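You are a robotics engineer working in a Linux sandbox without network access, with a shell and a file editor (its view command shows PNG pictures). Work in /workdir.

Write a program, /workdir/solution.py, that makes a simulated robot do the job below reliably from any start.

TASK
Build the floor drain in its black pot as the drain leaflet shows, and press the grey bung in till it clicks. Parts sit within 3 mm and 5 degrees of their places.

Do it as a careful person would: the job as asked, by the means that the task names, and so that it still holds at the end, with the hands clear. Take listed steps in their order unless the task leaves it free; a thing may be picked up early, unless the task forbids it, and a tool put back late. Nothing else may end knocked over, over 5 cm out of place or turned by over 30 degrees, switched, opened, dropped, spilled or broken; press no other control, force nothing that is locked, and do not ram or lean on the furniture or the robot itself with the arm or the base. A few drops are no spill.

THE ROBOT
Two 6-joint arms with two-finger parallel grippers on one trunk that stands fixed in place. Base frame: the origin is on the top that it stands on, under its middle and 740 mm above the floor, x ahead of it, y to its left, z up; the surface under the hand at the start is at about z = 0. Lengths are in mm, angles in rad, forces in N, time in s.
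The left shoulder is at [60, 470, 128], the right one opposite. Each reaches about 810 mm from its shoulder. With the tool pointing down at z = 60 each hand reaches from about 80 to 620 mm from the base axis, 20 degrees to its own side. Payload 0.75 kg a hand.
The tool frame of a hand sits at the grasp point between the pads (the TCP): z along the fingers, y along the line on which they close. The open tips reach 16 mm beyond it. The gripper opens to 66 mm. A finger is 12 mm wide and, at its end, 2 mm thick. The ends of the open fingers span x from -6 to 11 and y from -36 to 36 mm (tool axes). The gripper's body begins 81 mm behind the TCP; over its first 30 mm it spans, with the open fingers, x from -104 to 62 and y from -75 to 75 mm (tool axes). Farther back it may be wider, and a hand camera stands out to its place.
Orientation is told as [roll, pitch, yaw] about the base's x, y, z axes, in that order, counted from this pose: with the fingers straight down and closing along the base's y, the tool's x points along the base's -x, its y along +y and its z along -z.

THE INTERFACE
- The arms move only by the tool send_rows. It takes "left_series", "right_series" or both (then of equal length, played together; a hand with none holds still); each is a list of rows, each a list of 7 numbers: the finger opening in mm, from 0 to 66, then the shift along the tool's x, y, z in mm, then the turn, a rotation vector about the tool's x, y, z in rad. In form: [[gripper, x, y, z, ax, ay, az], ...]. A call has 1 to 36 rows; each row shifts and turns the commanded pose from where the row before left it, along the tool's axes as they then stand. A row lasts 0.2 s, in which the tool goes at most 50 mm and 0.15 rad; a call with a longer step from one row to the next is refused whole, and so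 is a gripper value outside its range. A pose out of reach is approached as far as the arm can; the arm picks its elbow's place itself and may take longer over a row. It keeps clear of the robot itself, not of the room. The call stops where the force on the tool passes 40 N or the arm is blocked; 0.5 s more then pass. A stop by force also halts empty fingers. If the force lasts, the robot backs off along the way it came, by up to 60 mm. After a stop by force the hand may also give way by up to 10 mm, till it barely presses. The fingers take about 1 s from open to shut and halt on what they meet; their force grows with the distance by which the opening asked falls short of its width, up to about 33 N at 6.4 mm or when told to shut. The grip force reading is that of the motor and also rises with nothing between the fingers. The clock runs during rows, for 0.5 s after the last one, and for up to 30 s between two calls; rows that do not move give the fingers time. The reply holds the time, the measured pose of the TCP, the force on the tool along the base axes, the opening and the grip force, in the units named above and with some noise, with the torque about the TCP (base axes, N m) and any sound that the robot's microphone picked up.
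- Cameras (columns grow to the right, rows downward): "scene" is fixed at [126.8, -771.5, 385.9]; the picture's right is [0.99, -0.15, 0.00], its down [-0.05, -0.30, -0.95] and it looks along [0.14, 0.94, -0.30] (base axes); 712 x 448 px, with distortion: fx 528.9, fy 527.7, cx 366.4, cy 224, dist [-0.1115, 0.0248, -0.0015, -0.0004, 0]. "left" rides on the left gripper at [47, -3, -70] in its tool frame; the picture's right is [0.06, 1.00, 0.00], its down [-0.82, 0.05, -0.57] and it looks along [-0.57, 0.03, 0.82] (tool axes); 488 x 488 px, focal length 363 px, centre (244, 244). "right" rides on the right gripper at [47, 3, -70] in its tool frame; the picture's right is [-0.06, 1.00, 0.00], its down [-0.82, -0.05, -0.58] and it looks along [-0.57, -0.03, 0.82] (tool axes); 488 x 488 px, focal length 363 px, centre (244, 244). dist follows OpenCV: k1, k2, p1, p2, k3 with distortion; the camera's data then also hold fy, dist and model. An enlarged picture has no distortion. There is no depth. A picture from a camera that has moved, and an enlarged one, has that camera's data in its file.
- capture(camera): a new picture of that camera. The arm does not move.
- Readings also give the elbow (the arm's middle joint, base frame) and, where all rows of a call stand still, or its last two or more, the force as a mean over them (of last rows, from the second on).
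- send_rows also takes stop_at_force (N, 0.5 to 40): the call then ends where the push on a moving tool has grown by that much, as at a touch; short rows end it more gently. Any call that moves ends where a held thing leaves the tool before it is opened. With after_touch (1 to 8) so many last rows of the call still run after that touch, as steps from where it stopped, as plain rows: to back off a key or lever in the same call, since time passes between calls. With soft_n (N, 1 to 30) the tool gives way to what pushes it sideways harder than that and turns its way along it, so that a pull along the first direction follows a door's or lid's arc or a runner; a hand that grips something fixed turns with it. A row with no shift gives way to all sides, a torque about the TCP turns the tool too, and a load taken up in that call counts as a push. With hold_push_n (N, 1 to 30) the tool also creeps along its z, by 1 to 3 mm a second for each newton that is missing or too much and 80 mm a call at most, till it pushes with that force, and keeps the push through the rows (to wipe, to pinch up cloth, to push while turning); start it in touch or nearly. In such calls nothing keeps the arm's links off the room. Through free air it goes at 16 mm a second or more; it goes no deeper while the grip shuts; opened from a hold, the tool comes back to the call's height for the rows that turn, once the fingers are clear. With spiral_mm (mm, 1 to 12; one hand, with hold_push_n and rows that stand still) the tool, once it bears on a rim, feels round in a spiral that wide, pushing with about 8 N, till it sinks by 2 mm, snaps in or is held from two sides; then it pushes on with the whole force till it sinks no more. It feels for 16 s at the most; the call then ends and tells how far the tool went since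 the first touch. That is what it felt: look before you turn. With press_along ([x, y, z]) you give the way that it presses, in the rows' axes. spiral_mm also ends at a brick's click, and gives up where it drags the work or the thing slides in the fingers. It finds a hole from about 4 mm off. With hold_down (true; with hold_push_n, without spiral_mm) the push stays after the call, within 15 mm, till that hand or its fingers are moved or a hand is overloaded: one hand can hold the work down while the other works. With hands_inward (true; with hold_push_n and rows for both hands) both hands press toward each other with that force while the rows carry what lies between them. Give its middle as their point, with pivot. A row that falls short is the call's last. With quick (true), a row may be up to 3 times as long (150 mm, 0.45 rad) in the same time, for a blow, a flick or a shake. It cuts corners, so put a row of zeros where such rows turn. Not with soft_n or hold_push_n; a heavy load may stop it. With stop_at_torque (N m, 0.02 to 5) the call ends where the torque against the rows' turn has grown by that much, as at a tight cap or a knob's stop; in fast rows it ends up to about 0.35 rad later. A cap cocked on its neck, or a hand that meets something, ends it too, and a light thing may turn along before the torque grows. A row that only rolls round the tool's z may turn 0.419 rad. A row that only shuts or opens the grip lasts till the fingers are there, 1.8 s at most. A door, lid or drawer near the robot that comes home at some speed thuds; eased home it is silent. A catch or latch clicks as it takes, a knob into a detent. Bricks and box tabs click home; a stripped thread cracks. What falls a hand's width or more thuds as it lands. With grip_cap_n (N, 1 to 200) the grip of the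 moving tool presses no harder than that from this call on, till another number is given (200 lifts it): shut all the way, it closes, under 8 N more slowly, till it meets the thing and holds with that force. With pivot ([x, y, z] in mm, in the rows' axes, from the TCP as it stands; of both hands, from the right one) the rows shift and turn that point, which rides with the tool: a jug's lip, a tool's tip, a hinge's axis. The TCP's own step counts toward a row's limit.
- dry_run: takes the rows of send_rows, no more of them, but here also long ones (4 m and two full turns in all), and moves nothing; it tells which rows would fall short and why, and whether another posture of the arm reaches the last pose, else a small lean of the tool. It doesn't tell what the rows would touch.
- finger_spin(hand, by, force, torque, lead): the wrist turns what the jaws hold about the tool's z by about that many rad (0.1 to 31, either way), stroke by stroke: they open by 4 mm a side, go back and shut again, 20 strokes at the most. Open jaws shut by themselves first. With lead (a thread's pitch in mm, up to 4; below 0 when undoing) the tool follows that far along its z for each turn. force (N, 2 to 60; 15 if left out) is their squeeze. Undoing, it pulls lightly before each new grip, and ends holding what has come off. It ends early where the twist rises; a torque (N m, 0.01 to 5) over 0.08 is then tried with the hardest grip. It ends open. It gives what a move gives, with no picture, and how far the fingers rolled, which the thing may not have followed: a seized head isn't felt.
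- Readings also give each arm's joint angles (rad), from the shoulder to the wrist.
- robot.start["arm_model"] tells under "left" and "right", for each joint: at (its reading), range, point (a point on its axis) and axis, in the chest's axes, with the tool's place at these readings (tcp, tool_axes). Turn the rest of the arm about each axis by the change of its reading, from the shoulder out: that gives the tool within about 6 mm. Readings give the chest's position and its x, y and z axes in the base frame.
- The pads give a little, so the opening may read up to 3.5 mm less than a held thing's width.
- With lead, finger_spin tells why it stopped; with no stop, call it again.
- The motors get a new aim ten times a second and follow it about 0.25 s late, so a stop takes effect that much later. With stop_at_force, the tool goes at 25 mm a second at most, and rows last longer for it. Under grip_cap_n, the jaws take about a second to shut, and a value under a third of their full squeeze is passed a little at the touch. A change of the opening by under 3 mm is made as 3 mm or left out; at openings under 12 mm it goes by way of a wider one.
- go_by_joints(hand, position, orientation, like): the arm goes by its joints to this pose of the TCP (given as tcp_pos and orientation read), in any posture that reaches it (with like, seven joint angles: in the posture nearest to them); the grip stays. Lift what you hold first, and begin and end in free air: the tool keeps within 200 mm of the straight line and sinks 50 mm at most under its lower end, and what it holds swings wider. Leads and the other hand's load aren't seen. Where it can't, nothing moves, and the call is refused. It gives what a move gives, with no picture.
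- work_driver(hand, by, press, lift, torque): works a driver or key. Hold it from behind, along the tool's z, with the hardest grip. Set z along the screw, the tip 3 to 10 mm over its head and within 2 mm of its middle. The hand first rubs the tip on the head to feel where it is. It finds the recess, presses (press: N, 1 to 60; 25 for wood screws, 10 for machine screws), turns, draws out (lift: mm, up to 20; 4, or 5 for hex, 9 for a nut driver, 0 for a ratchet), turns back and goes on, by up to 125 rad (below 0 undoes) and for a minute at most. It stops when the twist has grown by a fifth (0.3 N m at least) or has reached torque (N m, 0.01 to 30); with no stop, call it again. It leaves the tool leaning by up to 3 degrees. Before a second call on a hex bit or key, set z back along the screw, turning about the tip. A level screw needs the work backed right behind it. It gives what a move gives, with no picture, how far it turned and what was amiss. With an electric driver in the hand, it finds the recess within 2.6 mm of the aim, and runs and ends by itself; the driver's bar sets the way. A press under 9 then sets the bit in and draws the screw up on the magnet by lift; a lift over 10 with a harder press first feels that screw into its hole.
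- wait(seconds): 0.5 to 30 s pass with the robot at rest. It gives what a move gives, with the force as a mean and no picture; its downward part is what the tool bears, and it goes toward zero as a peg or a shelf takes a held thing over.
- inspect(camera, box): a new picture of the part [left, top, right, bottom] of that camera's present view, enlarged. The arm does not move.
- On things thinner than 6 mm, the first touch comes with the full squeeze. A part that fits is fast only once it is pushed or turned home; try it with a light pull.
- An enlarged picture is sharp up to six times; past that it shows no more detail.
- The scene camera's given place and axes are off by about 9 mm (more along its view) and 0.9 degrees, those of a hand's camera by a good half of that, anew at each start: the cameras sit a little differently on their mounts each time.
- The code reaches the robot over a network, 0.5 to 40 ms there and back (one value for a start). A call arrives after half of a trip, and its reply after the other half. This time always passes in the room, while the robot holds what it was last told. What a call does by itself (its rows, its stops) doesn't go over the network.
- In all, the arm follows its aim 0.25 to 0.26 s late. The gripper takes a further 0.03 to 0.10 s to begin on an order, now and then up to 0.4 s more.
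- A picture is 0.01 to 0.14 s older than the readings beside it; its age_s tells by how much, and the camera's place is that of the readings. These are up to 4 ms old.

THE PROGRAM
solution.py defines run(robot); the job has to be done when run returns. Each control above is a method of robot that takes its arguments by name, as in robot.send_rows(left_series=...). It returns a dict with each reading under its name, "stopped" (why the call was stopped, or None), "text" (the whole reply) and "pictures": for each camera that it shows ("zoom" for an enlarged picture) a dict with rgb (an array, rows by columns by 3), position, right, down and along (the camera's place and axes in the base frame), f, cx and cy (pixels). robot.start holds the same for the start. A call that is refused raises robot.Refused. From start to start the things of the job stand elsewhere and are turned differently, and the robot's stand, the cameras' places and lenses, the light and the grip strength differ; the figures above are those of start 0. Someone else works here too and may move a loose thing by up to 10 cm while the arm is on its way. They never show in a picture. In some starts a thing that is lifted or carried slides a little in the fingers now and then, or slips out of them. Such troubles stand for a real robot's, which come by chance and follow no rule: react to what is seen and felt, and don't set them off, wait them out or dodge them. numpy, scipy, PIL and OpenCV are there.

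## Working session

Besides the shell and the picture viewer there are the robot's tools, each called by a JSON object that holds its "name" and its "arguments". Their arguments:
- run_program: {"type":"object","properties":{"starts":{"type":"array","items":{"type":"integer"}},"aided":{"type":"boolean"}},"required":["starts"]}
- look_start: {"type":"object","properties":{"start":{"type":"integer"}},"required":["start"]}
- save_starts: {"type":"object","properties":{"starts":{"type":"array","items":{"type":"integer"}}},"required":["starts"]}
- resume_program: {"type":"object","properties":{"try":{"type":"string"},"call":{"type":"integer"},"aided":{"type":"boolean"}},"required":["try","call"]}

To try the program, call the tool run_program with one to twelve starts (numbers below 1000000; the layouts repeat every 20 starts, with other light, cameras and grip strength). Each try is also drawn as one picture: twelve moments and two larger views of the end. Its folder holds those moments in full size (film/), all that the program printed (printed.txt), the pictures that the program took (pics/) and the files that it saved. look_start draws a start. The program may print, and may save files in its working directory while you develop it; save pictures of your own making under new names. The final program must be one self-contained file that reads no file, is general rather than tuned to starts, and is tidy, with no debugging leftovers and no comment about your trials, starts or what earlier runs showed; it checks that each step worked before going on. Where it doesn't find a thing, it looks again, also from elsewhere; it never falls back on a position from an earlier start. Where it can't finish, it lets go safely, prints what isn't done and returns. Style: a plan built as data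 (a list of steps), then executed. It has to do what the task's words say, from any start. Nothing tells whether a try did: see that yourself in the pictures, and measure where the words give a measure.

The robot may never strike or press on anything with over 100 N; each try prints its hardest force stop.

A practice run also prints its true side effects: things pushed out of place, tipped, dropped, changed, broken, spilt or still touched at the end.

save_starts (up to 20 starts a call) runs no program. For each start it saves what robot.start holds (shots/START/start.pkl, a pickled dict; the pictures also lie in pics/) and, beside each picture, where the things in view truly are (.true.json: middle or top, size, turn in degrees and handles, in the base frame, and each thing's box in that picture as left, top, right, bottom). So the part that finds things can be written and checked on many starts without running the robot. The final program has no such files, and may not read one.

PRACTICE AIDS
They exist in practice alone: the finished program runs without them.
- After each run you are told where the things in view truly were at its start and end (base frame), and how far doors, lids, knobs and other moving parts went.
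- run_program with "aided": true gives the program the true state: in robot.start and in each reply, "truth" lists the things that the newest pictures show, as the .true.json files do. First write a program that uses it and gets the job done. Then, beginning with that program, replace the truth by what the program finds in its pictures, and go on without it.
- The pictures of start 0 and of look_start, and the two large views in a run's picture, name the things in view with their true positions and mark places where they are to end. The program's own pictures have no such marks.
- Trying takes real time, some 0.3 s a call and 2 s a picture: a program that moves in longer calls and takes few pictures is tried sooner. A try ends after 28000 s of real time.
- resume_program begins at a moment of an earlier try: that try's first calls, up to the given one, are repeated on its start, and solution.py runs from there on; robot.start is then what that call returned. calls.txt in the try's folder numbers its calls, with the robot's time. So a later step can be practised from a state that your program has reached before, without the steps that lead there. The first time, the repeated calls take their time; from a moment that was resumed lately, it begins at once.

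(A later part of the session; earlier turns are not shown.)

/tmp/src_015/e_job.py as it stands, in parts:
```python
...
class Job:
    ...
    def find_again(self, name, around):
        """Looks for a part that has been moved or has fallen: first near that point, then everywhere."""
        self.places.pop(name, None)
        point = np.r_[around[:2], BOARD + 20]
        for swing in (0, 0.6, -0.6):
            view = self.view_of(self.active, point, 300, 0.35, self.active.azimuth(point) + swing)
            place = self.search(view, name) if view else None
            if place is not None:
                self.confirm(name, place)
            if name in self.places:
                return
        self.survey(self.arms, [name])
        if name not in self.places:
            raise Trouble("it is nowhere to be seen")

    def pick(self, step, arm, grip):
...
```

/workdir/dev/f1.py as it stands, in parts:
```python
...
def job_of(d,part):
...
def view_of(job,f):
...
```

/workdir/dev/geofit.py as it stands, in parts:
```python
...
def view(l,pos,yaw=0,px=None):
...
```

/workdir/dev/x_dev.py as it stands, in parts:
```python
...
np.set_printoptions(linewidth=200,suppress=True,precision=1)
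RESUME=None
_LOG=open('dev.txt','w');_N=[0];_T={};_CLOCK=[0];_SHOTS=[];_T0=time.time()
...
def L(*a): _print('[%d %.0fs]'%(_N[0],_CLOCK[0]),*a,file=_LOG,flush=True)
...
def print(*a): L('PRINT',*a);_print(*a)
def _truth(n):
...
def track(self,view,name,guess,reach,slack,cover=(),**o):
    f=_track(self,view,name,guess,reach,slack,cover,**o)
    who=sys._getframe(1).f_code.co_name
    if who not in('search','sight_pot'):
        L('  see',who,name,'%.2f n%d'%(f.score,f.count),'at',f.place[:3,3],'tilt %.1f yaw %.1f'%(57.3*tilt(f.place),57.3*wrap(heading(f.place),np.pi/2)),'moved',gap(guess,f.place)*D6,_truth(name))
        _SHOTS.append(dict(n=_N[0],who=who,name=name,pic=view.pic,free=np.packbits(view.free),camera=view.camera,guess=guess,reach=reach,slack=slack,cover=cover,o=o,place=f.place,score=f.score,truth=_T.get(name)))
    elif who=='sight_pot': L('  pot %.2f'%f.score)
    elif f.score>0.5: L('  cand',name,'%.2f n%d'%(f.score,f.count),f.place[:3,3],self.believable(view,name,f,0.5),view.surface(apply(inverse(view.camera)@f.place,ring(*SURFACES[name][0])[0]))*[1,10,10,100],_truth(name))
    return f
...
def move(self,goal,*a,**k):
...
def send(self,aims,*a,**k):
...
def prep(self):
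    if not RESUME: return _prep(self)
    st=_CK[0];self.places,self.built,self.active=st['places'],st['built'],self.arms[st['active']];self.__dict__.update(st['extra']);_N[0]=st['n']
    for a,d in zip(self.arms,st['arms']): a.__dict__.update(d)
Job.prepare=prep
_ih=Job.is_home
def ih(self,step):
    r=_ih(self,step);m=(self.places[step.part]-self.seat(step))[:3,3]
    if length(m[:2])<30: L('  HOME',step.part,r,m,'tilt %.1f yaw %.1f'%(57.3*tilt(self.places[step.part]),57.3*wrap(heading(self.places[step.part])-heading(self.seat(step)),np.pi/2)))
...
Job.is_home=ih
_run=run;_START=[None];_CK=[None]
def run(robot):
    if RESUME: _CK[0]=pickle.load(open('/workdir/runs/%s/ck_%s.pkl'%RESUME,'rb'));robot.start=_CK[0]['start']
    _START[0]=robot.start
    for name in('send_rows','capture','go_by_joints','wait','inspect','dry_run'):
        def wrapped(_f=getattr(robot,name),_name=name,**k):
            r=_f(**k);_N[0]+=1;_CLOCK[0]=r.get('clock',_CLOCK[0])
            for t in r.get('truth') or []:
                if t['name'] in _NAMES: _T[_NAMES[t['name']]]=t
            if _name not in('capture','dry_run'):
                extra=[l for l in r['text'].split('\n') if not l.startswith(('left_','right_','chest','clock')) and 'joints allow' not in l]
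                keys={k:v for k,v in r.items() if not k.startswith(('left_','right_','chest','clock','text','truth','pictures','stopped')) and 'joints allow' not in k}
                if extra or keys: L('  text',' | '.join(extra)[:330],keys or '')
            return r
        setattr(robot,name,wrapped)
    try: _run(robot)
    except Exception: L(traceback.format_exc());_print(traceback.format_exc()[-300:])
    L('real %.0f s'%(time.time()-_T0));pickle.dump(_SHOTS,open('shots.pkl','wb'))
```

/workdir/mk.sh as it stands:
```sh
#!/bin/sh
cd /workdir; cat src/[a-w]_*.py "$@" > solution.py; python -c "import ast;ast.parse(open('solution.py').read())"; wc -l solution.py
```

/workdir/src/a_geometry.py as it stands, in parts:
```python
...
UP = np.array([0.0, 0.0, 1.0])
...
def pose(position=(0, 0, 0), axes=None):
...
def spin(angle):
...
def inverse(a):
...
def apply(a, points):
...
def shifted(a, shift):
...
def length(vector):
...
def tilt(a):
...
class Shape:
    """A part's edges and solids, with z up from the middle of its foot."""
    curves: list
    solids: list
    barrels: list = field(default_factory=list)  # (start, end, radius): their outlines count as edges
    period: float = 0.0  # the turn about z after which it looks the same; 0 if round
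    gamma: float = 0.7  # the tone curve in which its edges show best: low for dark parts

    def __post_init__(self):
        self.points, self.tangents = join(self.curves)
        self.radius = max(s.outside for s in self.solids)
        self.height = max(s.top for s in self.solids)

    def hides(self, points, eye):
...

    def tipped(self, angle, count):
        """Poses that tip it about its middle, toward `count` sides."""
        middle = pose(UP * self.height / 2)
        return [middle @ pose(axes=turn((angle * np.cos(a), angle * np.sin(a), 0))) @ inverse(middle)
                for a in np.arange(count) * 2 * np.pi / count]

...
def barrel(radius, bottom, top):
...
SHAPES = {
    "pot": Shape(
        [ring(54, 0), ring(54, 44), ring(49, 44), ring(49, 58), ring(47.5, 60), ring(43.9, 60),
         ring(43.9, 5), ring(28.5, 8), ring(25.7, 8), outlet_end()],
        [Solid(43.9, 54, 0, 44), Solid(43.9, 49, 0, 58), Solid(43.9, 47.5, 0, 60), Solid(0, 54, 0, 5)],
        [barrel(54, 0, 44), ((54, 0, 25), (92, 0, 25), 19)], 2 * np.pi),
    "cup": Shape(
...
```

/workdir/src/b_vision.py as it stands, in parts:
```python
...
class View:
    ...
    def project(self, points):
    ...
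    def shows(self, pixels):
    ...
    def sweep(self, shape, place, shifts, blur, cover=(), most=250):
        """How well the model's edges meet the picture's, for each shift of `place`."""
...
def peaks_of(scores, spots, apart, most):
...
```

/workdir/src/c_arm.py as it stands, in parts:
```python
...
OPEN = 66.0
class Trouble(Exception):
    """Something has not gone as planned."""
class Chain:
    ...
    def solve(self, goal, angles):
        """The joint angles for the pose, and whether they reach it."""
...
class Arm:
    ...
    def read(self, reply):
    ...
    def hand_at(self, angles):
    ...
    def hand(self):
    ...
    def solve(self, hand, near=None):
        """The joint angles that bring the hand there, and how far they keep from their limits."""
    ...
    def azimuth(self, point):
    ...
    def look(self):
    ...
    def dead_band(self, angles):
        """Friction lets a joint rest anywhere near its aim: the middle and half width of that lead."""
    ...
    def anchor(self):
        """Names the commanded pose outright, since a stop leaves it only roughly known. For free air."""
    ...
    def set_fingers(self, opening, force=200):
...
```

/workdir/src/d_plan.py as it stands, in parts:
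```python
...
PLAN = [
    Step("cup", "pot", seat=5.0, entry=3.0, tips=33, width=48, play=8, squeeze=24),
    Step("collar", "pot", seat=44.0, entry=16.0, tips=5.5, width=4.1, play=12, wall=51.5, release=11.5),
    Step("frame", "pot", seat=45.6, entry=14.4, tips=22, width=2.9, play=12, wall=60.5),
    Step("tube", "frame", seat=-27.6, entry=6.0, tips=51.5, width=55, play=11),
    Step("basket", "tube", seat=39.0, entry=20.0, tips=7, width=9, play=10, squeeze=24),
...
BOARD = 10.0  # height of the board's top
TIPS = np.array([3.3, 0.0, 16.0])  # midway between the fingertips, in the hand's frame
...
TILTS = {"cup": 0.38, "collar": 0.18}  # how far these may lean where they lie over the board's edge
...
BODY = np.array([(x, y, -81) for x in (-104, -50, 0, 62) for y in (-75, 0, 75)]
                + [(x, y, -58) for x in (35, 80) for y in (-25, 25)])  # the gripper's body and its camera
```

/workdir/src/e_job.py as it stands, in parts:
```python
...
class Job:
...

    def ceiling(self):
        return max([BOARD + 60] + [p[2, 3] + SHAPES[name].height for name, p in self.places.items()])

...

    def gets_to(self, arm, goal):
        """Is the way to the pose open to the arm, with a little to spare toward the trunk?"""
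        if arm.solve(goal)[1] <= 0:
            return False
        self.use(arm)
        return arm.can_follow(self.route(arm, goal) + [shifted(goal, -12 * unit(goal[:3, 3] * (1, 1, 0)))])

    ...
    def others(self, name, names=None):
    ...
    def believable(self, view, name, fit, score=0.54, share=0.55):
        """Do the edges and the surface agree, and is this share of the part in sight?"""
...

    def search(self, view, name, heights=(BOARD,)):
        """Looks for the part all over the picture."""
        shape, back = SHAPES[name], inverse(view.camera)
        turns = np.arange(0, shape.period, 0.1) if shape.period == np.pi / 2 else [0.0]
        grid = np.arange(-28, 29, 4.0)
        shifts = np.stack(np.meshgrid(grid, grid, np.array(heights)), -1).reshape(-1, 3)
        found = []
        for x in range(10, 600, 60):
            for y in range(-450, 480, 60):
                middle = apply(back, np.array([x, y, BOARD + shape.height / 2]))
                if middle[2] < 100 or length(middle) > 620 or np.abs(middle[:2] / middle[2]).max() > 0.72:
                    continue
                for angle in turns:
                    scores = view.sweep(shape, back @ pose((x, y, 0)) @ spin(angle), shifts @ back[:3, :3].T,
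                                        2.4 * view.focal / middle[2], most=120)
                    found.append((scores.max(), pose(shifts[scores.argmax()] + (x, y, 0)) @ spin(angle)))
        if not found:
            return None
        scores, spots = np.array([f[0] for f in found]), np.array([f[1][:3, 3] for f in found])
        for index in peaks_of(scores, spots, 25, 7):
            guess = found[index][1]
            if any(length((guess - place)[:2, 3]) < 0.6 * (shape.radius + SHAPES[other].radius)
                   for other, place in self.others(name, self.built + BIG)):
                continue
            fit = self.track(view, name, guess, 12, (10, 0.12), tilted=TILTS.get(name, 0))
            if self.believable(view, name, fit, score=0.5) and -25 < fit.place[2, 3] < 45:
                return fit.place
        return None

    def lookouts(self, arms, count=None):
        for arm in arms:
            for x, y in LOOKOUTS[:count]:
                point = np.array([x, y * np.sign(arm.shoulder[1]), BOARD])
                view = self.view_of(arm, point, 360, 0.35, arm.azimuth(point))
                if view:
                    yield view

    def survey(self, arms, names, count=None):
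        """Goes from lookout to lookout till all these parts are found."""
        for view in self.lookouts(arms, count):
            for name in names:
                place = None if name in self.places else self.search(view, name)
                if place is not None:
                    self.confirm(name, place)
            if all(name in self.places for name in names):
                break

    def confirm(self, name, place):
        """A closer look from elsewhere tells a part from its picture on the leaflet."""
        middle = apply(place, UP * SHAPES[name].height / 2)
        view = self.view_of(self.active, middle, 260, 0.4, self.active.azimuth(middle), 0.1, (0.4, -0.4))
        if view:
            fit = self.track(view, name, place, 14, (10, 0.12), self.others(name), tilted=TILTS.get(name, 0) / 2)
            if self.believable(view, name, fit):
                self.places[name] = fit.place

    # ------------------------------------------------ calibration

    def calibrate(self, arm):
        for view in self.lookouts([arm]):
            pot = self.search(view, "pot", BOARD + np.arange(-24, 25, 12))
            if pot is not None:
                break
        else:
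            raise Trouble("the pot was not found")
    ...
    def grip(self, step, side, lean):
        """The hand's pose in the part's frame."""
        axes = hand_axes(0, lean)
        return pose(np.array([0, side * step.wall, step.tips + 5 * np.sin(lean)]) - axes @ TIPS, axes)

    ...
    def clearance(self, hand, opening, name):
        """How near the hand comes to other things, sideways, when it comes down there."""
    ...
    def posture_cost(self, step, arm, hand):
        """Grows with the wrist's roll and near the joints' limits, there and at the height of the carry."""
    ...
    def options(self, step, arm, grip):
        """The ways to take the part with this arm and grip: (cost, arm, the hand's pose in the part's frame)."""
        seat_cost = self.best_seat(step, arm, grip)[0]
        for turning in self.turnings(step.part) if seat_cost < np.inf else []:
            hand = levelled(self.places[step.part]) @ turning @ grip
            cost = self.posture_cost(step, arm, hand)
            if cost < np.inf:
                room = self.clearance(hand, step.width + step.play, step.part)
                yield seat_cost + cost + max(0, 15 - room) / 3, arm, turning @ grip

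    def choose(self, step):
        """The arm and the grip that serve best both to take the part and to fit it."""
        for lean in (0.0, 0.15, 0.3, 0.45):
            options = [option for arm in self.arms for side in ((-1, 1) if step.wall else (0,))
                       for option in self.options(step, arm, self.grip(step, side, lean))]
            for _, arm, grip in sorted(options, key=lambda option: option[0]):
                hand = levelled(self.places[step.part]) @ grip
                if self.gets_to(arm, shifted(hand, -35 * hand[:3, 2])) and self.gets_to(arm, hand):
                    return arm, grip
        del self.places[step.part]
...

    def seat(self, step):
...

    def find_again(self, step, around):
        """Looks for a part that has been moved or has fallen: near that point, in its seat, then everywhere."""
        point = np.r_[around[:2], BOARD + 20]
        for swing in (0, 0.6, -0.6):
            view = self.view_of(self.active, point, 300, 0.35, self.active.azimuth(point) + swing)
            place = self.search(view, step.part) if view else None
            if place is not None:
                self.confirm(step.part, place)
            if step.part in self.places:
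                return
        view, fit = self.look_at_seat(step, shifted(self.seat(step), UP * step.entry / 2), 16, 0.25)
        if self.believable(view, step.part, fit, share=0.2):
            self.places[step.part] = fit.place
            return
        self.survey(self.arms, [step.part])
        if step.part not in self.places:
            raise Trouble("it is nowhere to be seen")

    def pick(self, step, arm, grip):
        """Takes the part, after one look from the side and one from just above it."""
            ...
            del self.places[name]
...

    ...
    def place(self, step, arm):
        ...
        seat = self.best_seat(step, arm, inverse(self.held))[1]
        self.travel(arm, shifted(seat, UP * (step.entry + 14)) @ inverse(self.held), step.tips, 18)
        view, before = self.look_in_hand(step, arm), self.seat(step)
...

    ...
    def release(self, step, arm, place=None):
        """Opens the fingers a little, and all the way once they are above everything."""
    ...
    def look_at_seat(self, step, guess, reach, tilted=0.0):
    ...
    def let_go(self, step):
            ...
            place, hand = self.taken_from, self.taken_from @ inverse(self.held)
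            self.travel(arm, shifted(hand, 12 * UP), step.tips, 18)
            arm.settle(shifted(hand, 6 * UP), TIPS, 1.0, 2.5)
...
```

View /workdir/v/a.jpg

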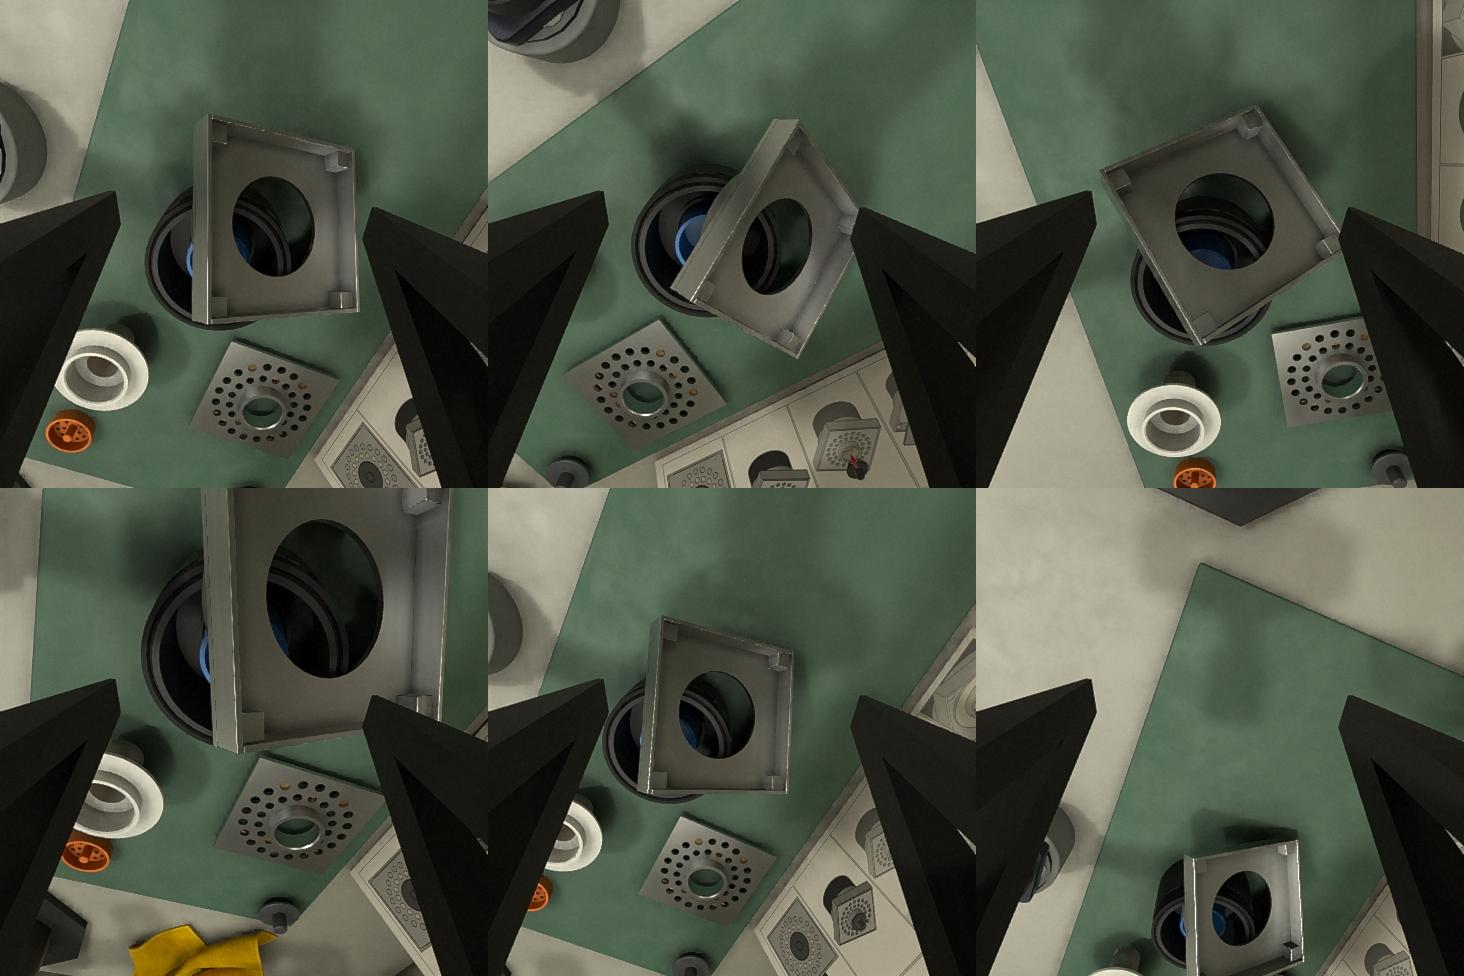

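```bash
cd /workdir/dev && cat > f2.py <<'E'
from f1 import *
def search_fallen(self, view, name, around,dbg=False):
    shape, back = SHAPES[name], inverse(view.camera)
    top = max(self.places[other][2, 3] + SHAPES[other].height for other in self.built)
    grid = np.arange(-36, 37, 6.0)
    shifts = np.stack(np.meshgrid(grid, grid, np.linspace(BOARD, top, 3)), -1).reshape(-1, 3)
    turns = [spin(angle) for angle in np.arange(0, shape.period or 0.1, np.pi / 12)]
    found = []
    t0=time.time()
    for angle in np.arange(0, 1.3, 0.22):
        for lying in [tip @ turning for tip in shape.tipped(angle, 1 + int(24 * np.sin(angle))) for turning in turns]:
            lying = shifted(lying, -UP * apply(lying, shape.points)[:, 2].min())
            for x in (-78, 0, 78):
                for y in (-78, 0, 78):
                    start = shifted(lying, (around[0] + x, around[1] + y, 0))
                    scores = view.sweep(shape, back @ start, shifts @ back[:3, :3].T, 4, most=100)
                    found.append((scores.max(), shifted(start, shifts[scores.argmax()])))
    found.sort(key=lambda f: -f[0])
    if dbg: print('coarse %.0fs'%(time.time()-t0),len(found))
    for sc,guess in found[:10]:
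        t0=time.time()
        fit = self.track(view, name, guess, 12, (15, 0.3), turns=(-0.1,0,0.1) if shape.period else (0,), tilted=0.12)
        if dbg: print('  %.2f'%sc,apply(guess,UP*shape.height/2),'%.0f'%(57.3*tilt(guess)),'-> %.2f n%d'%(fit.score,fit.count),apply(fit.place,UP*shape.height/2),'%.0f'%(57.3*tilt(fit.place)),self.believable(view,name,fit),'%.1fs'%(time.time()-t0))
if __name__=='__main__':
    d='/workdir/runs/021_start29';job=job_of(d,'frame')
    for n in sys.argv[1:]:
        search_fallen(job,view_of(job,d+'/pics/%s_left.png'%n),'frame',np.array([225.,12]),True)
E
(python f2.py 233 > /tmp/a.txt & python f2.py 237 > /tmp/b.txt; wait; cat /tmp/a.txt /tmp/b.txt)
```

```text
coarse 14s 3996
  0.78 [237.    42.    65.72] 38 -> 0.74 n642 [234.82  44.16  67.05] 38 True 1.2s
  0.68 [231.    48.    79.05] 50 -> 0.75 n641 [234.84  44.11  66.98] 38 True 1.3s
  0.68 [237.    42.    50.77] 25 -> 0.75 n641 [234.84  44.12  66.96] 38 True 1.5s
  0.66 [231.    42.    63.55] 38 -> 0.74 n643 [234.84  44.13  66.99] 38 True 1.3s
  0.63 [243.    42.    59.47] 38 -> 0.40 n642 [241.97  43.75  60.97] 43 False 1.4s
  0.62 [237.    42.    50.78] 25 -> 0.74 n645 [234.92  44.08  66.83] 38 True 1.3s
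  0.58 [129.   -66.    72.63] 50 -> 0.54 n230 [124.68 -65.14  51.8 ] 52 False 1.0s
  0.57 [303.   -12.    80.68] 63 -> 0.58 n184 [308.44   3.41  75.8 ] 58 False 1.0s
  0.57 [315.   -12.    69.39] 63 -> 0.49 n202 [313.7  -16.19  71.39] 56 False 1.0s
  0.55 [237.    36.    50.77] 25 -> 0.34 n650 [240.42  34.04  40.93] 33 False 1.3s
coarse 14s 3996
  0.75 [327.    84.    67.62] 50 -> 0.81 n191 [332.54  80.52  73.5 ] 47 False 0.8s
  0.74 [315.    84.    73.02] 50 -> 0.84 n226 [315.63  82.44  76.92] 49 False 0.9s
  0.71 [237.    42.    65.72] 38 -> 0.75 n600 [234.63  43.88  67.38] 38 True 1.1s
  0.70 [333.    84.    76.75] 50 -> 0.76 n199 [321.84  80.63  85.  ] 47 False 1.0s
  0.69 [333.    84.    79.05] 50 -> 0.81 n183 [325.46  83.99  81.1 ] 47 False 1.0s
  0.69 [339.    84.    70.96] 50 -> 0.73 n237 [327.95  76.07  73.37] 48 False 1.1s
  0.67 [291.    84.   105.43] 50 -> 0.76 n219 [292.16  72.67 111.74] 48 False 1.1s
  0.66 [333.    84.    77.21] 50 -> 0.50 n220 [321.05  78.05  84.46] 44 False 0.9s
  0.66 [327.   -36.    75.41] 50 -> 0.75 n466 [331.35 -33.91  75.1 ] 47 False 2.0s
  0.66 [333.   -36.    67.62] 50 -> 0.79 n427 [337.27 -41.66  70.69] 47 False 1.8s
```

```bash
cd /workdir && cp -r src /tmp/src_021 && python - <<'E'
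p='/workdir/src/e_job.py';s=open(p).read()
def rep(a,b,n=1):
    global s
    assert s.count(a)>=1,a
    s=s.replace(a,b)
def between(a,b,new):
    global s
    i=s.index(a);j=s.index(b,i);s=s[:i]+new+s[j:]
between('    def ceiling(self):','    def gets_to(','''    def ceiling(self, names=None):
        return max([BOARD + 60] + [SHAPES[name].heights(place).max() for name, place in self.others(None, names)])

    def route(self, arm, goal, load=None):
        """Up, across and down, so that the fingertips and the part that they hold clear all the others."""
        def lowest(hand):
            return SHAPES[load].heights(hand @ self.held).min() if load else apply(hand, TIPS)[2]

        return [shifted(p, UP * max(0, self.ceiling() + 16 - lowest(p))) for p in (arm.hand, goal)] + [goal]

    def travel(self, arm, goal, load=None):
        up, across, down = self.route(arm, goal, load)
        pace = 18 if load else 28
        if up[2, 3] > arm.hand[2, 3] + 3:
            arm.move(up, 0.6 * pace)
        arm.anchor()
        arm.move(across, pace)
        if across[2, 3] > down[2, 3] + 1:
            arm.move(down, pace)

''')
rep("@ inverse(self.held), step.tips, 18)","@ inverse(self.held), step.part)")
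rep("self.travel(arm, shifted(hand, 12 * UP), step.tips, 18)","self.travel(arm, shifted(hand, 12 * UP), step.part)")
between('    def search(self','    def lookouts(','''    def candidates(self, view, name, tiles, attitudes, heights, step):
        """The likeliest poses of the part, in any of these attitudes, on tiles that are 15 steps wide."""
        shape, back = SHAPES[name], inverse(view.camera)
        grid = step * np.arange(-7, 8)
        shifts = np.stack(np.meshgrid(grid, grid, heights), -1).reshape(-1, 3)
        found = []
        for attitude in attitudes:
            rise = -shape.heights(attitude).min()
            for x, y in tiles:
                start = shifted(attitude, (x, y, rise))
                points = apply(back @ start, shape.points[::10] + UP * np.mean(heights))
                middle = points.mean(0)
                if middle[2] > 100 and length(middle) < 620 and view.shows(view.project(points)).mean() > 0.4:
                    scores = view.sweep(shape, back @ start, shifts @ back[:3, :3].T,
                                        0.6 * step * view.focal / middle[2], most=120)
                    found.append((scores.max(), shifted(start, shifts[scores.argmax()])))
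        scores, spots = np.array([f[0] for f in found]), np.array([f[1][:3, 3] for f in found])
        return [found[index][1] for index in peaks_of(scores, spots, 25, 7)] if found else []

    def search(self, view, name, heights=(BOARD,)):
        """Looks all over the picture for the part, standing by itself."""
        shape = SHAPES[name]
        tiles = [(x, y) for x in range(10, 600, 60) for y in range(-450, 480, 60)]
        for guess in self.candidates(view, name, tiles, shape.turned(0.1), heights, 4.0):
            if all(length((guess - place)[:2, 3]) > 0.6 * (shape.radius + SHAPES[other].radius)
                   for other, place in self.others(name, self.built + BIG)):
                fit = self.track(view, name, guess, 12, (10, 0.12), tilted=TILTS.get(name, 0))
                if self.believable(view, name, fit, score=0.5) and -25 < fit.place[2, 3] < 45:
                    return fit.place
        return None

    def search_fallen(self, view, name, around):
        """Looks near that point for the part, leaning or toppled, on the board or on the drain."""
        shape = SHAPES[name]
        tiles = [around[:2] + (x, y) for x in (-80, 0, 80) for y in (-80, 0, 80)]
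        attitudes = [tip @ turning for angle in np.arange(0, 1.3, 0.22) for turning in shape.turned(0.27)
                     for tip in shape.tipped(angle, 1 + int(24 * np.sin(angle)))]
        heights = np.linspace(BOARD, self.ceiling(self.built), 3)
        fits = [self.track(view, name, guess, 12, (15, 0.3), self.others(name, self.built),
                           turns=(-0.1, 0, 0.1) if shape.period else (0,), tilted=0.12)
                for guess in self.candidates(view, name, tiles, attitudes, heights, 5.5)]
        fits = [fit for fit in fits if self.believable(view, name, fit)]
        return max(fits, key=merit).place if fits else None

''')
rep('''                place = None if name in self.places else self.search(view, name)
                if place is not None:
                    self.confirm(name, place)
''','''                if name not in self.places:
                    self.confirm(name, self.search(view, name))
''')
between('    def confirm(self','    # ------------------------------------------------ calibration','''    def confirm(self, name, place):
        """A closer look from elsewhere tells a part from its picture on the leaflet. Notes it if it is one."""
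        if place is None:
            return False
        middle = apply(place, UP * SHAPES[name].height / 2)
        view = self.view_of(self.active, middle, 260, 0.4, self.active.azimuth(middle), 0.1, (0.4, -0.4))
        if view:
            fit = self.track(view, name, place, 14, (10, 0.12), self.others(name), tilted=TILTS.get(name, 0) / 2)
            if self.believable(view, name, fit):
                self.places[name] = fit.place
        return name in self.places

''')
rep("step.tips + 5 * np.sin(lean)]","step.tips + 5 * abs(np.sin(lean))]")
rep('''            cost = self.posture_cost(step, arm, hand)
            if cost < np.inf:
                room = self.clearance(hand, step.width + step.play, step.part)
                yield seat_cost + cost + max(0, 15 - room) / 3, arm, turning @ grip
''','''            slant = np.pi - tilt(hand)
            cost = self.posture_cost(step, arm, hand) if slant < 0.7 else np.inf
            if cost < np.inf and apply(hand, BODY)[:, 2].min() > BOARD + 10:
                crowding = max(0, 15 - self.clearance(hand, step.width + step.play, step.part))
                yield seat_cost + cost + crowding / 3 + 3 * slant ** 2 - hand[2, 3] / 50, arm, turning @ grip
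''')
rep("for lean in (0.0, 0.15, 0.3, 0.45):","for lean in LEANS:")
between('    def find_again(self','    def pick(self','''    def find_again(self, step, around):
        """Looks for a part that has been moved or has fallen: near that point, in its seat, then everywhere."""
        name, point, views = step.part, np.r_[around[:2], BOARD + 20], []
        for swing in (0, 0.6, -0.6):
            views.append(self.view_of(self.active, point, 300, 0.35, self.active.azimuth(point) + swing))
            if views[-1] and self.confirm(name, self.search(views[-1], name)):
                return
        if any(view and self.confirm(name, self.search_fallen(view, name, around)) for view in views):
            return
        view, fit = self.look_at_seat(step, shifted(self.seat(step), UP * step.entry / 2), 16, 0.25)
        if self.believable(view, name, fit, share=0.2):
            self.places[name] = fit.place
            return
        self.survey(self.arms, [name])
        if name not in self.places:
            raise Trouble("it is nowhere to be seen")

''')
open(p,'w').write(s)

p='/workdir/src/a_geometry.py';s=open(p).read()
rep('''    def tipped(self, angle, count):''','''    def heights(self, place):
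        return apply(place, self.points)[:, 2]

    def turned(self, step):
        """Poses that turn it about its axis, as far as that changes the look of its body."""
        return [spin(angle) for angle in np.arange(0, self.period or step, step)]

    def tipped(self, angle, count):''')
rep("[barrel(54, 0, 44), ((54, 0, 25), (92, 0, 25), 19)], 2 * np.pi),","[barrel(54, 0, 44), ((54, 0, 25), (92, 0, 25), 19)]),")
rep("# the turn about z after which it looks the same; 0 if round","# the turn about z after which its body looks the same; 0 if round")
open(p,'w').write(s)
p='/workdir/src/d_plan.py';s=open(p).read()
rep('''BIG = [''','''LEANS = (0, 0.15, 0.3, 0.45, -0.3, 0.6, -0.45, -0.6)  # of the hand on a part, likewise
BIG = [''')
open(p,'w').write(s)
E
grep -n "period" src/*.py | cut -c1-150
```

```text
src/a_geometry.py:70:def wrap(angle, period=2 * np.pi):
src/a_geometry.py:71:    return (angle + period / 2) % period - period / 2
src/a_geometry.py:153:    period: float = 0.0  # the turn about z after which its body looks the same; 0 if round
src/a_geometry.py:169:        return [spin(angle) for angle in np.arange(0, self.period or step, step)]
src/a_geometry.py:226:        period=np.pi / 2, gamma=1.3),
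src/a_geometry.py:240:        period=np.pi / 2, gamma=2.0),
src/e_job.py:126:                           turns=(-0.1, 0, 0.1) if shape.period else (0,), tilted=0.12)
src/e_job.py:228:        return [spin(angle) for angle in np.arange(0, 2 * np.pi - 0.01, SHAPES[name].period or np.pi / 9)]
src/e_job.py:459:        square = not shape.period or abs(wrap(heading(place) - heading(seat), shape.period)) < 0.05
```

```bash
cd /workdir && python - <<'E'
p='/workdir/src/e_job.py';s=open(p).read()
s=s.replace("points = apply(back @ start, shape.points[::10] + UP * np.mean(heights))","points = apply(back @ shifted(start, UP * np.mean(heights)), shape.points[::10])")
open(p,'w').write(s)
E
grep -n "self.travel(\|\.route(" src/e_job.py | cut -c1-140
cat > dev/y_drop.py <<'E'

# ---- development only: the fingers let a part go on its way, to practise the recovery
DROPS=['frame','tube','grate']
_travel=Job.travel;_dropped=set()
def travel(self,arm,goal,load=None):
    if load in DROPS and load not in _dropped and sys._getframe(1).f_code.co_name=='place':
        _dropped.add(load);rng=np.random.default_rng(int(abs(_START[0]['left_tcp_pos'][0]*1000+_START[0]['left_wrist_force'][0]*10))+len(_dropped)+int(time.time()))
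        up,across,down=self.route(arm,goal,load);arm.move(up,11)
        a,b=(up@self.held)[:3,3],(across@self.held)[:3,3];far=length((a-b)[:2]);left=rng.uniform(5,min(far,115));f=1-left/far
        q=arm.solve(up)[0]*(1-f)+arm.solve(across)[0]*f
        arm.move(pose(a+f*(b-a),(arm.hand_at(q)@self.held)[:3,:3])@inverse(self.held),18)
        step=[s for s in PLAN if s.part==load][0];arm.set_fingers(step.width+step.play);arm.width=0 if step.width>10 else 15;arm.send([],rest=5)
        arm.look();L('DROP',load,'%.0f mm before the axis'%left,_truth(load))
        raise Trouble('dropped on purpose')
    return _travel(self,arm,goal,load)
Job.travel=travel
_lg=Job.let_go
def lg(self,step):
    if self.held is not None and self.active.opening>0 and self.active.opening!=OPEN: self.release(step,self.active)
    return _lg(self,step)
Job.let_go=lg
E
sed -i "s/if who not in('search','sight_pot'):/if who not in('search','sight_pot','<listcomp>','search_fallen'):/" dev/x_dev.py
cd dev; cat > f3.py <<'E'
from f1 import *
d='/workdir/runs/021_start29';job=job_of(d,'frame');step=PLAN[2]
for n in(233,237,240):
    v=view_of(job,d+'/pics/%s_left.png'%n);t0=time.time();print(job.search(v,'frame'),time.time()-t0);p=job.search_fallen(v,'frame',np.array([225.,12,80]));print(apply(p,UP*18),57.3*tilt(p),time.time()-t0)
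job.places['frame']=p
for lean in LEANS[:3]:
    o=sorted([o for arm in job.arms for side in(-1,1) for o in job.options(step,arm,job.grip(step,side,lean))],key=lambda o:o[0])
    print(lean,[(round(c,2),a.side,apply(p@g,TIPS).round().tolist()) for c,a,g in o[:4]])
E
python f3.py
```

```text
26:        self.travel(arm, pose(spot, hand_axes(arm.azimuth(spot))))
39:        up, across, down = self.route(arm, goal, load)
53:        return arm.can_follow(self.route(arm, goal) + [shifted(goal, -12 * unit(goal[:3, 3] * (1, 1, 0)))])
61:                    self.travel(arm, goal)
307:        self.travel(arm, shifted(hand, above + 16 * place[:3, 2]))
345:        self.travel(arm, shifted(seat, UP * (step.entry + 14)) @ inverse(self.held), step.part)
471:            self.travel(arm, shifted(hand, 12 * UP), step.part)
None 2.614102602005005
[234.86  44.11  66.95] 37.610858947735174 26.54627823829651
None 2.9971234798431396
[234.63  43.87  67.38] 37.79162079853141 27.440486669540405
None 2.3470005989074707
[234.91  44.26  66.95] 37.24224158954954 25.945732831954956
0 [(np.float64(-0.82), 'left', [183.0, 36.0, 97.0]), (np.float64(-0.6), 'left', [258.0, -4.0, 95.0]), (np.float64(0.29), 'left', [214.0, 97.0, 45.0]), (np.float64(0.42), 'left', [289.0, 56.0, 43.0])]
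0.15 [(np.float64(-0.91), 'left', [258.0, -4.0, 96.0]), (np.float64(-0.03), 'left', [214.0, 97.0, 46.0]), (np.float64(1.98), 'left', [290.0, 57.0, 44.0])]
0.3 [(np.float64(-1.03), 'left', [258.0, -3.0, 96.0]), (np.float64(-0.12), 'left', [215.0, 98.0, 46.0]), (np.float64(2.18), 'left', [290.0, 57.0, 45.0])]
```

```bash
cd /workdir && python - <<'E'
p='dev/x_dev.py';s=open(p).read()
s=s.replace('''    for a,d in zip(self.arms,st['arms']): a.__dict__.update(d)
''','''    for a,d in zip(self.arms,st['arms']):
        a.__dict__.update(d)
        if LOOSE: a.read(_NOW[0]);a.aim=a.angles+a.dead_band(a.angles)[0];a.anchored=False
    if LOOSE: self.places.pop(RESUME[1]);self.active=self.arms[LOOSE=='right']
''').replace("_run=run;","_NOW=[None];_run=run;").replace("def run(robot):\n","def run(robot):\n    _NOW[0]=robot.start\n").replace("RESUME=None","RESUME=('021_start29','frame')\nLOOSE='left'")
open(p,'w').write(s)
E
./mk.sh dev/x_dev.py
```

```text
1423 solution.py
```

{"name": "resume_program", "arguments": {"try": "021_start29", "call": 196, "aided": true}}

```text
start 29: the program ran to its end; ended at 672 s after 236 calls; force stops 0; side effects: none; picture: runs/022_start29/film.png
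truly, at the start (base frame, mm): trap cup middle [201.0, 207.0, 33.0], turned -64.0 degrees; rubber collar middle [169.0, 321.0, 18.0], turned 73.0 degrees; square frame middle [320.0, 200.0, 28.0], turned -90.0 degrees; dip tube middle [155.0, -135.0, 40.0], turned -90.0 degrees; hair basket middle [145.0, -260.0, 19.0], turned -90.0 degrees; steel grate middle [315.0, -145.0, 26.0], turned -90.0 degrees; hose bung middle [364.0, -289.0, 25.0], turned 40.0 degrees; drain leaflet middle [510.0, 0.0, 133.0], turned -90.0 degrees; drain pot middle [229.0, 0.0, 40.0], turned -90.0 degrees; drain board middle [240.0, 0.0, 13.0], turned -90.0 degrees; microfibre cloth middle [309.0, -483.0, 20.0], its own corners [[282.0, -383.0, 3.0], [289.0, -523.0, 2.0], [277.0, -576.0, 27.0], [400.0, -371.0, 2.0]], 31% lying open
truly, at the end (base frame, mm): trap cup middle [210.0, 1.0, 38.0], turned -87.0 degrees; square frame middle [209.0, 1.0, 74.0], turned -90.0 degrees; dip tube middle [208.0, 1.0, 57.0], turned -90.0 degrees; hair basket middle [208.0, 1.0, 76.0], turned -89.0 degrees; steel grate middle [208.0, 1.0, 96.0], turned -90.0 degrees; hose bung middle [208.0, 1.0, 109.0], turned 76.0 degrees; microfibre cloth middle [309.0, -483.0, 20.0], its own corners [[282.0, -383.0, 3.0], [289.0, -523.0, 2.0], [277.0, -576.0, 27.0], [400.0, -371.0, 2.0]], 31% lying open; drain pot middle [229.0, 0.0, 40.0], turned -90.0 degrees
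The tube: stopped in row 7 (right hand): the held thing left the tool; the commanded pose is now the measured one.
The drain is built and its bung has clicked in.
```

```bash
cd /workdir && sed -i "s/^RESUME=.*/RESUME=None/; s/^LOOSE=.*/LOOSE=None/" dev/x_dev.py && ./mk.sh dev/x_dev.py dev/y_drop.py
```

```text
1444 solution.py
```

{"name": "run_program", "arguments": {"starts": [32,33,34,35,36,37], "aided": true}}

```text
start 32: the program ran to its end; ended at 537 s after 379 calls; force stops 0; side effects: none; picture: runs/023_start32/film.png
truly, at the start (base frame, mm): trap cup middle [156.0, 114.0, 33.0], turned 85.0 degrees; rubber collar middle [164.0, 250.0, 18.0], turned 66.0 degrees; square frame middle [358.0, 209.0, 28.0], turned -85.0 degrees; dip tube middle [205.0, -85.0, 40.0], turned -90.0 degrees; hair basket middle [195.0, -210.0, 19.0], turned -90.0 degrees; steel grate middle [356.0, -133.0, 26.0], turned -23.0 degrees; hose bung middle [235.0, -300.0, 15.0], turned -16.0 degrees; drain pot middle [279.0, 50.0, 40.0], turned -90.0 degrees; drain board middle [290.0, 50.0, 13.0], turned -90.0 degrees; drain leaflet middle [560.0, 50.0, 133.0], turned -90.0 degrees; microfibre cloth middle [359.0, -433.0, 20.0], its own corners [[332.0, -333.0, 3.0], [339.0, -473.0, 2.0], [327.0, -526.0, 27.0], [450.0, -321.0, 2.0]], 31% lying open
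truly, at the end (base frame, mm): trap cup middle [259.0, 50.0, 38.0], turned 105.0 degrees; square frame middle [259.0, 50.0, 74.0], turned 180.0 degrees; dip tube middle [206.0, -85.0, 40.0], turned -93.0 degrees; hair basket middle [195.0, -210.0, 19.0], turned -90.0 degrees; steel grate middle [356.0, -133.0, 26.0], turned -23.0 degrees; hose bung middle [235.0, -300.0, 15.0], turned -16.0 degrees; microfibre cloth middle [359.0, -433.0, 20.0], its own corners [[332.0, -333.0, 3.0], [339.0, -473.0, 2.0], [327.0, -526.0, 27.0], [450.0, -321.0, 2.0]], 31% lying open; drain pot middle [279.0, 50.0, 40.0], turned -90.0 degrees; drain board middle [290.0, 50.0, 13.0], turned -90.0 degrees
The frame: dropped on purpose.
The tube: stopped in row 6 (right hand): the force on the tool changed by as much as was asked; the commanded pose now lies on the row's line, as far along as the tool got.
The tube: stopped in row 7 (right hand): the force on the tool changed by as much as was asked; the commanded pose now lies on the row's line, as far along as the tool got.
The tube: stopped in row 6 (right hand): the force on the tool changed by as much as was asked; the commanded pose now lies on the row's line, as far along as the tool got.
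The tube: stopped in row 6 (right hand): the force on the tool changed by as much as was asked; the commanded pose now lies on the row's line, as far along as the tool got.
The tube: stopped in row 6 (right hand): the force on the tool changed by as much as was asked; the commanded pose now lies on the row's line, as far along as the tool got.
The tube: stopped in row 6 (right hand): the force on the tool changed by as much as was asked; the commanded pose now lies on the row's line, as far along as the tool got.
The tube: stopped in row 6 (right hand): the force on the tool changed by as much as was asked; the commanded pose now lies on the row's line, as far along as the tool got.
Giving up: the tube could not be fitted.
Not fitted: tube, basket, grate, bung

start 33: the program ran to its end; ended at 1908 s after 787 calls; force stops 0; side effects: none; picture: runs/023_start33/film.png
truly, at the start (base frame, mm): trap cup middle [124.0, 171.0, 33.0], turned 109.0 degrees; rubber collar middle [166.0, 315.0, 18.0], turned 115.0 degrees; square frame middle [320.0, 200.0, 28.0], turned -90.0 degrees; dip tube middle [155.0, -135.0, 40.0], turned -90.0 degrees; hair basket middle [145.0, -260.0, 19.0], turned -90.0 degrees; steel grate middle [315.0, -145.0, 26.0], turned -90.0 degrees; hose bung middle [232.0, -277.0, 25.0], turned -132.0 degrees; drain leaflet middle [510.0, -18.0, 133.0], turned -90.0 degrees; drain pot middle [229.0, 0.0, 40.0], turned -90.0 degrees; drain board middle [240.0, 0.0, 13.0], turned -90.0 degrees; microfibre cloth middle [309.0, -483.0, 20.0], its own corners [[282.0, -383.0, 3.0], [289.0, -523.0, 2.0], [277.0, -576.0, 27.0], [400.0, -371.0, 2.0]], 31% lying open
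truly, at the end (base frame, mm): square frame middle [209.0, 0.0, 74.0], turned 91.0 degrees; dip tube middle [209.0, 0.0, 57.0], turned -83.0 degrees; hair basket middle [209.0, 0.0, 76.0], turned -89.0 degrees; steel grate middle [266.0, -78.0, 68.0], turned -89.0 degrees; hose bung middle [232.0, -277.0, 25.0], turned -132.0 degrees; microfibre cloth middle [309.0, -483.0, 20.0], its own corners [[282.0, -383.0, 3.0], [289.0, -523.0, 2.0], [277.0, -576.0, 27.0], [400.0, -371.0, 2.0]], 31% lying open; drain pot middle [229.0, 0.0, 40.0], turned -90.0 degrees
The cup: it is no longer where it was seen.
The frame: dropped on purpose.
The tube: dropped on purpose.
The grate: dropped on purpose.
The grate: it is nowhere to be seen.
The grate: it is nowhere to be seen.
The grate: it is nowhere to be seen.
The grate: it is nowhere to be seen.
The grate: it is nowhere to be seen.
The grate: it is nowhere to be seen.
Giving up: the grate could not be fitted.
Not fitted: grate, bung

start 34: the program ran to its end; ended at 1466 s after 676 calls; force stops 0; side effects: none; picture: runs/023_start34/film.png
truly, at the start (base frame, mm): trap cup middle [205.0, -44.0, 33.0], turned 100.0 degrees; rubber collar middle [265.0, 306.0, 18.0], turned 159.0 degrees; square frame middle [420.0, 200.0, 28.0], turned -90.0 degrees; dip tube middle [255.0, -135.0, 40.0], turned -90.0 degrees; hair basket middle [245.0, -260.0, 19.0], turned -90.0 degrees; steel grate middle [415.0, -145.0, 26.0], turned -90.0 degrees; hose bung middle [393.0, -299.0, 25.0], turned -147.0 degrees; drain pot middle [329.0, 0.0, 40.0], turned -90.0 degrees; drain board middle [340.0, 0.0, 13.0], turned -90.0 degrees; microfibre cloth middle [409.0, -483.0, 20.0], its own corners [[382.0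, -383.0, 3.0], [389.0, -523.0, 2.0], [377.0, -576.0, 27.0], [500.0, -371.0, 2.0]], 31% lying open; drain leaflet middle [610.0, 0.0, 133.0], turned -90.0 degrees
truly, at the end (base frame, mm): square frame middle [309.0, 1.0, 74.0], turned -179.0 degrees; dip tube middle [308.0, 1.0, 57.0], turned -83.0 degrees; hair basket middle [308.0, 0.0, 76.0], turned -89.0 degrees; steel grate middle [364.0, -94.0, 61.0], turned -89.0 degrees; hose bung middle [393.0, -299.0, 25.0], turned -147.0 degrees; microfibre cloth middle [409.0, -483.0, 20.0], its own corners [[382.0, -383.0, 3.0], [389.0, -523.0, 2.0], [377.0, -576.0, 27.0], [500.0, -371.0, 2.0]], 31% lying open; drain pot middle [329.0, 0.0, 40.0], turned -90.0 degrees
The frame: dropped on purpose.
The tube: dropped on purpose.
The grate: dropped on purpose.
The grate: it is out of reach.
The grate: it is nowhere to be seen.
The grate: it is nowhere to be seen.
The grate: it is nowhere to be seen.
The grate: it is out of reach.
The grate: it is nowhere to be seen.
Giving up: the grate could not be fitted.
Not fitted: grate, bung

start 35: the program ran to its end; ended at 1201 s after 631 calls; force stops 0; side effects: none; picture: runs/023_start35/film.png
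truly, at the start (base frame, mm): trap cup middle [198.0, 82.0, 33.0], turned 95.0 degrees; rubber collar middle [167.0, 260.0, 16.0], turned -115.0 degrees; square frame middle [420.0, 200.0, 28.0], turned -90.0 degrees; dip tube middle [255.0, -135.0, 40.0], turned -90.0 degrees; hair basket middle [245.0, -260.0, 19.0], turned -90.0 degrees; steel grate middle [415.0, -145.0, 26.0], turned -90.0 degrees; hose bung middle [425.0, -262.0, 25.0], turned -136.0 degrees; drain pot middle [329.0, 0.0, 40.0], turned -90.0 degrees; drain board middle [340.0, 0.0, 13.0], turned -90.0 degrees; drain leaflet middle [613.0, 11.0, 133.0], turned -89.0 degrees; microfibre cloth middle [409.0, -483.0, 20.0], its own corners [[382.0, -383.0, 3.0], [389.0, -523.0, 2.0], [377.0, -576.0, 27.0], [500.0, -371.0, 2.0]], 31% lying open
truly, at the end (base frame, mm): trap cup middle [310.0, -1.0, 38.0], turned 114.0 degrees; square frame middle [309.0, 0.0, 74.0], turned 180.0 degrees; dip tube middle [329.0, -172.0, 41.0], turned -23.0 degrees; hair basket middle [245.0, -260.0, 19.0], turned -90.0 degrees; steel grate middle [415.0, -145.0, 26.0], turned -90.0 degrees; hose bung middle [425.0, -262.0, 25.0], turned -136.0 degrees; microfibre cloth middle [409.0, -483.0, 20.0], its own corners [[382.0, -383.0, 3.0], [389.0, -523.0, 2.0], [377.0, -576.0, 27.0], [500.0, -371.0, 2.0]], 31% lying open; drain pot middle [329.0, 0.0, 40.0], turned -90.0 degrees
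The frame: dropped on purpose.
The tube: dropped on purpose.
The tube: it is nowhere to be seen.
The tube: it is nowhere to be seen.
The tube: it is nowhere to be seen.
The tube: it is nowhere to be seen.
The tube: it is nowhere to be seen.
The tube: it is nowhere to be seen.
Giving up: the tube could not be fitted.
Not fitted: tube, basket, grate, bung

start 36: the program ran to its end; ended at 651 s after 468 calls; force stops 0; side effects: none; picture: runs/023_start36/film.png
truly, at the start (base frame, mm): trap cup middle [201.0, -22.0, 33.0], turned 19.0 degrees; rubber collar middle [269.0, 309.0, 18.0], turned 126.0 degrees; square frame middle [420.0, 200.0, 28.0], turned -90.0 degrees; dip tube middle [255.0, -135.0, 40.0], turned -90.0 degrees; hair basket middle [245.0, -260.0, 19.0], turned -90.0 degrees; steel grate middle [415.0, -145.0, 26.0], turned -90.0 degrees; hose bung middle [424.0, -267.0, 25.0], turned 38.0 degrees; drain pot middle [329.0, 0.0, 40.0], turned -90.0 degrees; drain board middle [340.0, 0.0, 13.0], turned -90.0 degrees; microfibre cloth middle [409.0, -483.0, 20.0], its own corners [[382.0, -383.0, 3.0], [389.0, -523.0, 2.0], [377.0, -576.0, 27.0], [500.0, -371.0, 2.0]], 31% lying open; drain leaflet middle [614.0, -5.0, 133.0], turned -91.0 degrees
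truly, at the end (base frame, mm): trap cup middle [310.0, 1.0, 38.0], turned 40.0 degrees; square frame middle [309.0, 0.0, 74.0], turned -180.0 degrees; dip tube middle [357.0, -91.0, 47.0], turned -139.0 degrees; hair basket middle [245.0, -260.0, 19.0], turned -90.0 degrees; steel grate middle [415.0, -145.0, 26.0], turned -90.0 degrees; microfibre cloth middle [409.0, -483.0, 20.0], its own corners [[382.0, -383.0, 3.0], [389.0, -523.0, 2.0], [377.0, -576.0, 27.0], [500.0, -371.0, 2.0]], 31% lying open; drain pot middle [329.0, 0.0, 40.0], turned -90.0 degrees
The frame: dropped on purpose.
The tube: dropped on purpose.
The tube: it is nowhere to be seen.
The tube: the arm fell short.
The tube: the arm fell short.
The tube: a move was refused (row 18 steps farther than a row can; nothing moved).
The tube: the arm fell short.
The tube: the arm fell short.
Giving up: the tube could not be fitted.
The arm could not be parked: the arm fell short.
Not fitted: tube, basket, grate, bung

start 37: the program ran to its end; ended at 732 s after 430 calls; force stops 0; side effects: none; picture: runs/023_start37/film.png
truly, at the start (base frame, mm): trap cup middle [160.0, 106.0, 33.0], turned 62.0 degrees; rubber collar middle [150.0, 288.0, 18.0], turned -79.0 degrees; square frame middle [330.0, 230.0, 28.0], turned -71.0 degrees; dip tube middle [205.0, -85.0, 40.0], turned -90.0 degrees; hair basket middle [195.0, -210.0, 19.0], turned -90.0 degrees; steel grate middle [365.0, -95.0, 26.0], turned -90.0 degrees; hose bung middle [271.0, -198.0, 25.0], turned 82.0 degrees; drain pot middle [279.0, 50.0, 40.0], turned -90.0 degrees; drain board middle [290.0, 50.0, 13.0], turned -90.0 degrees; drain leaflet middle [560.0, 50.0, 133.0], turned -90.0 degrees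; microfibre cloth middle [359.0, -433.0, 20.0], its own corners [[332.0, -333.0, 3.0], [339.0, -473.0, 2.0], [327.0, -526.0, 27.0], [450.0, -321.0, 2.0]], 31% lying open
truly, at the end (base frame, mm): square frame middle [261.0, 51.0, 74.0], turned -179.0 degrees; dip tube middle [261.0, 51.0, 57.0], turned -78.0 degrees; hair basket middle [262.0, 51.0, 76.0], turned -86.0 degrees; steel grate middle [261.0, 52.0, 96.0], turned -89.0 degrees; hose bung middle [262.0, 52.0, 109.0], turned 23.0 degrees; microfibre cloth middle [359.0, -433.0, 20.0], its own corners [[332.0, -333.0, 3.0], [339.0, -473.0, 2.0], [327.0, -526.0, 27.0], [450.0, -321.0, 2.0]], 31% lying open; drain pot middle [279.0, 50.0, 40.0], turned -90.0 degrees; drain board middle [290.0, 50.0, 13.0], turned -90.0 degrees
The frame: dropped on purpose.
The tube: dropped on purpose.
The grate: dropped on purpose.
The drain is built and its bung has clicked in.
```

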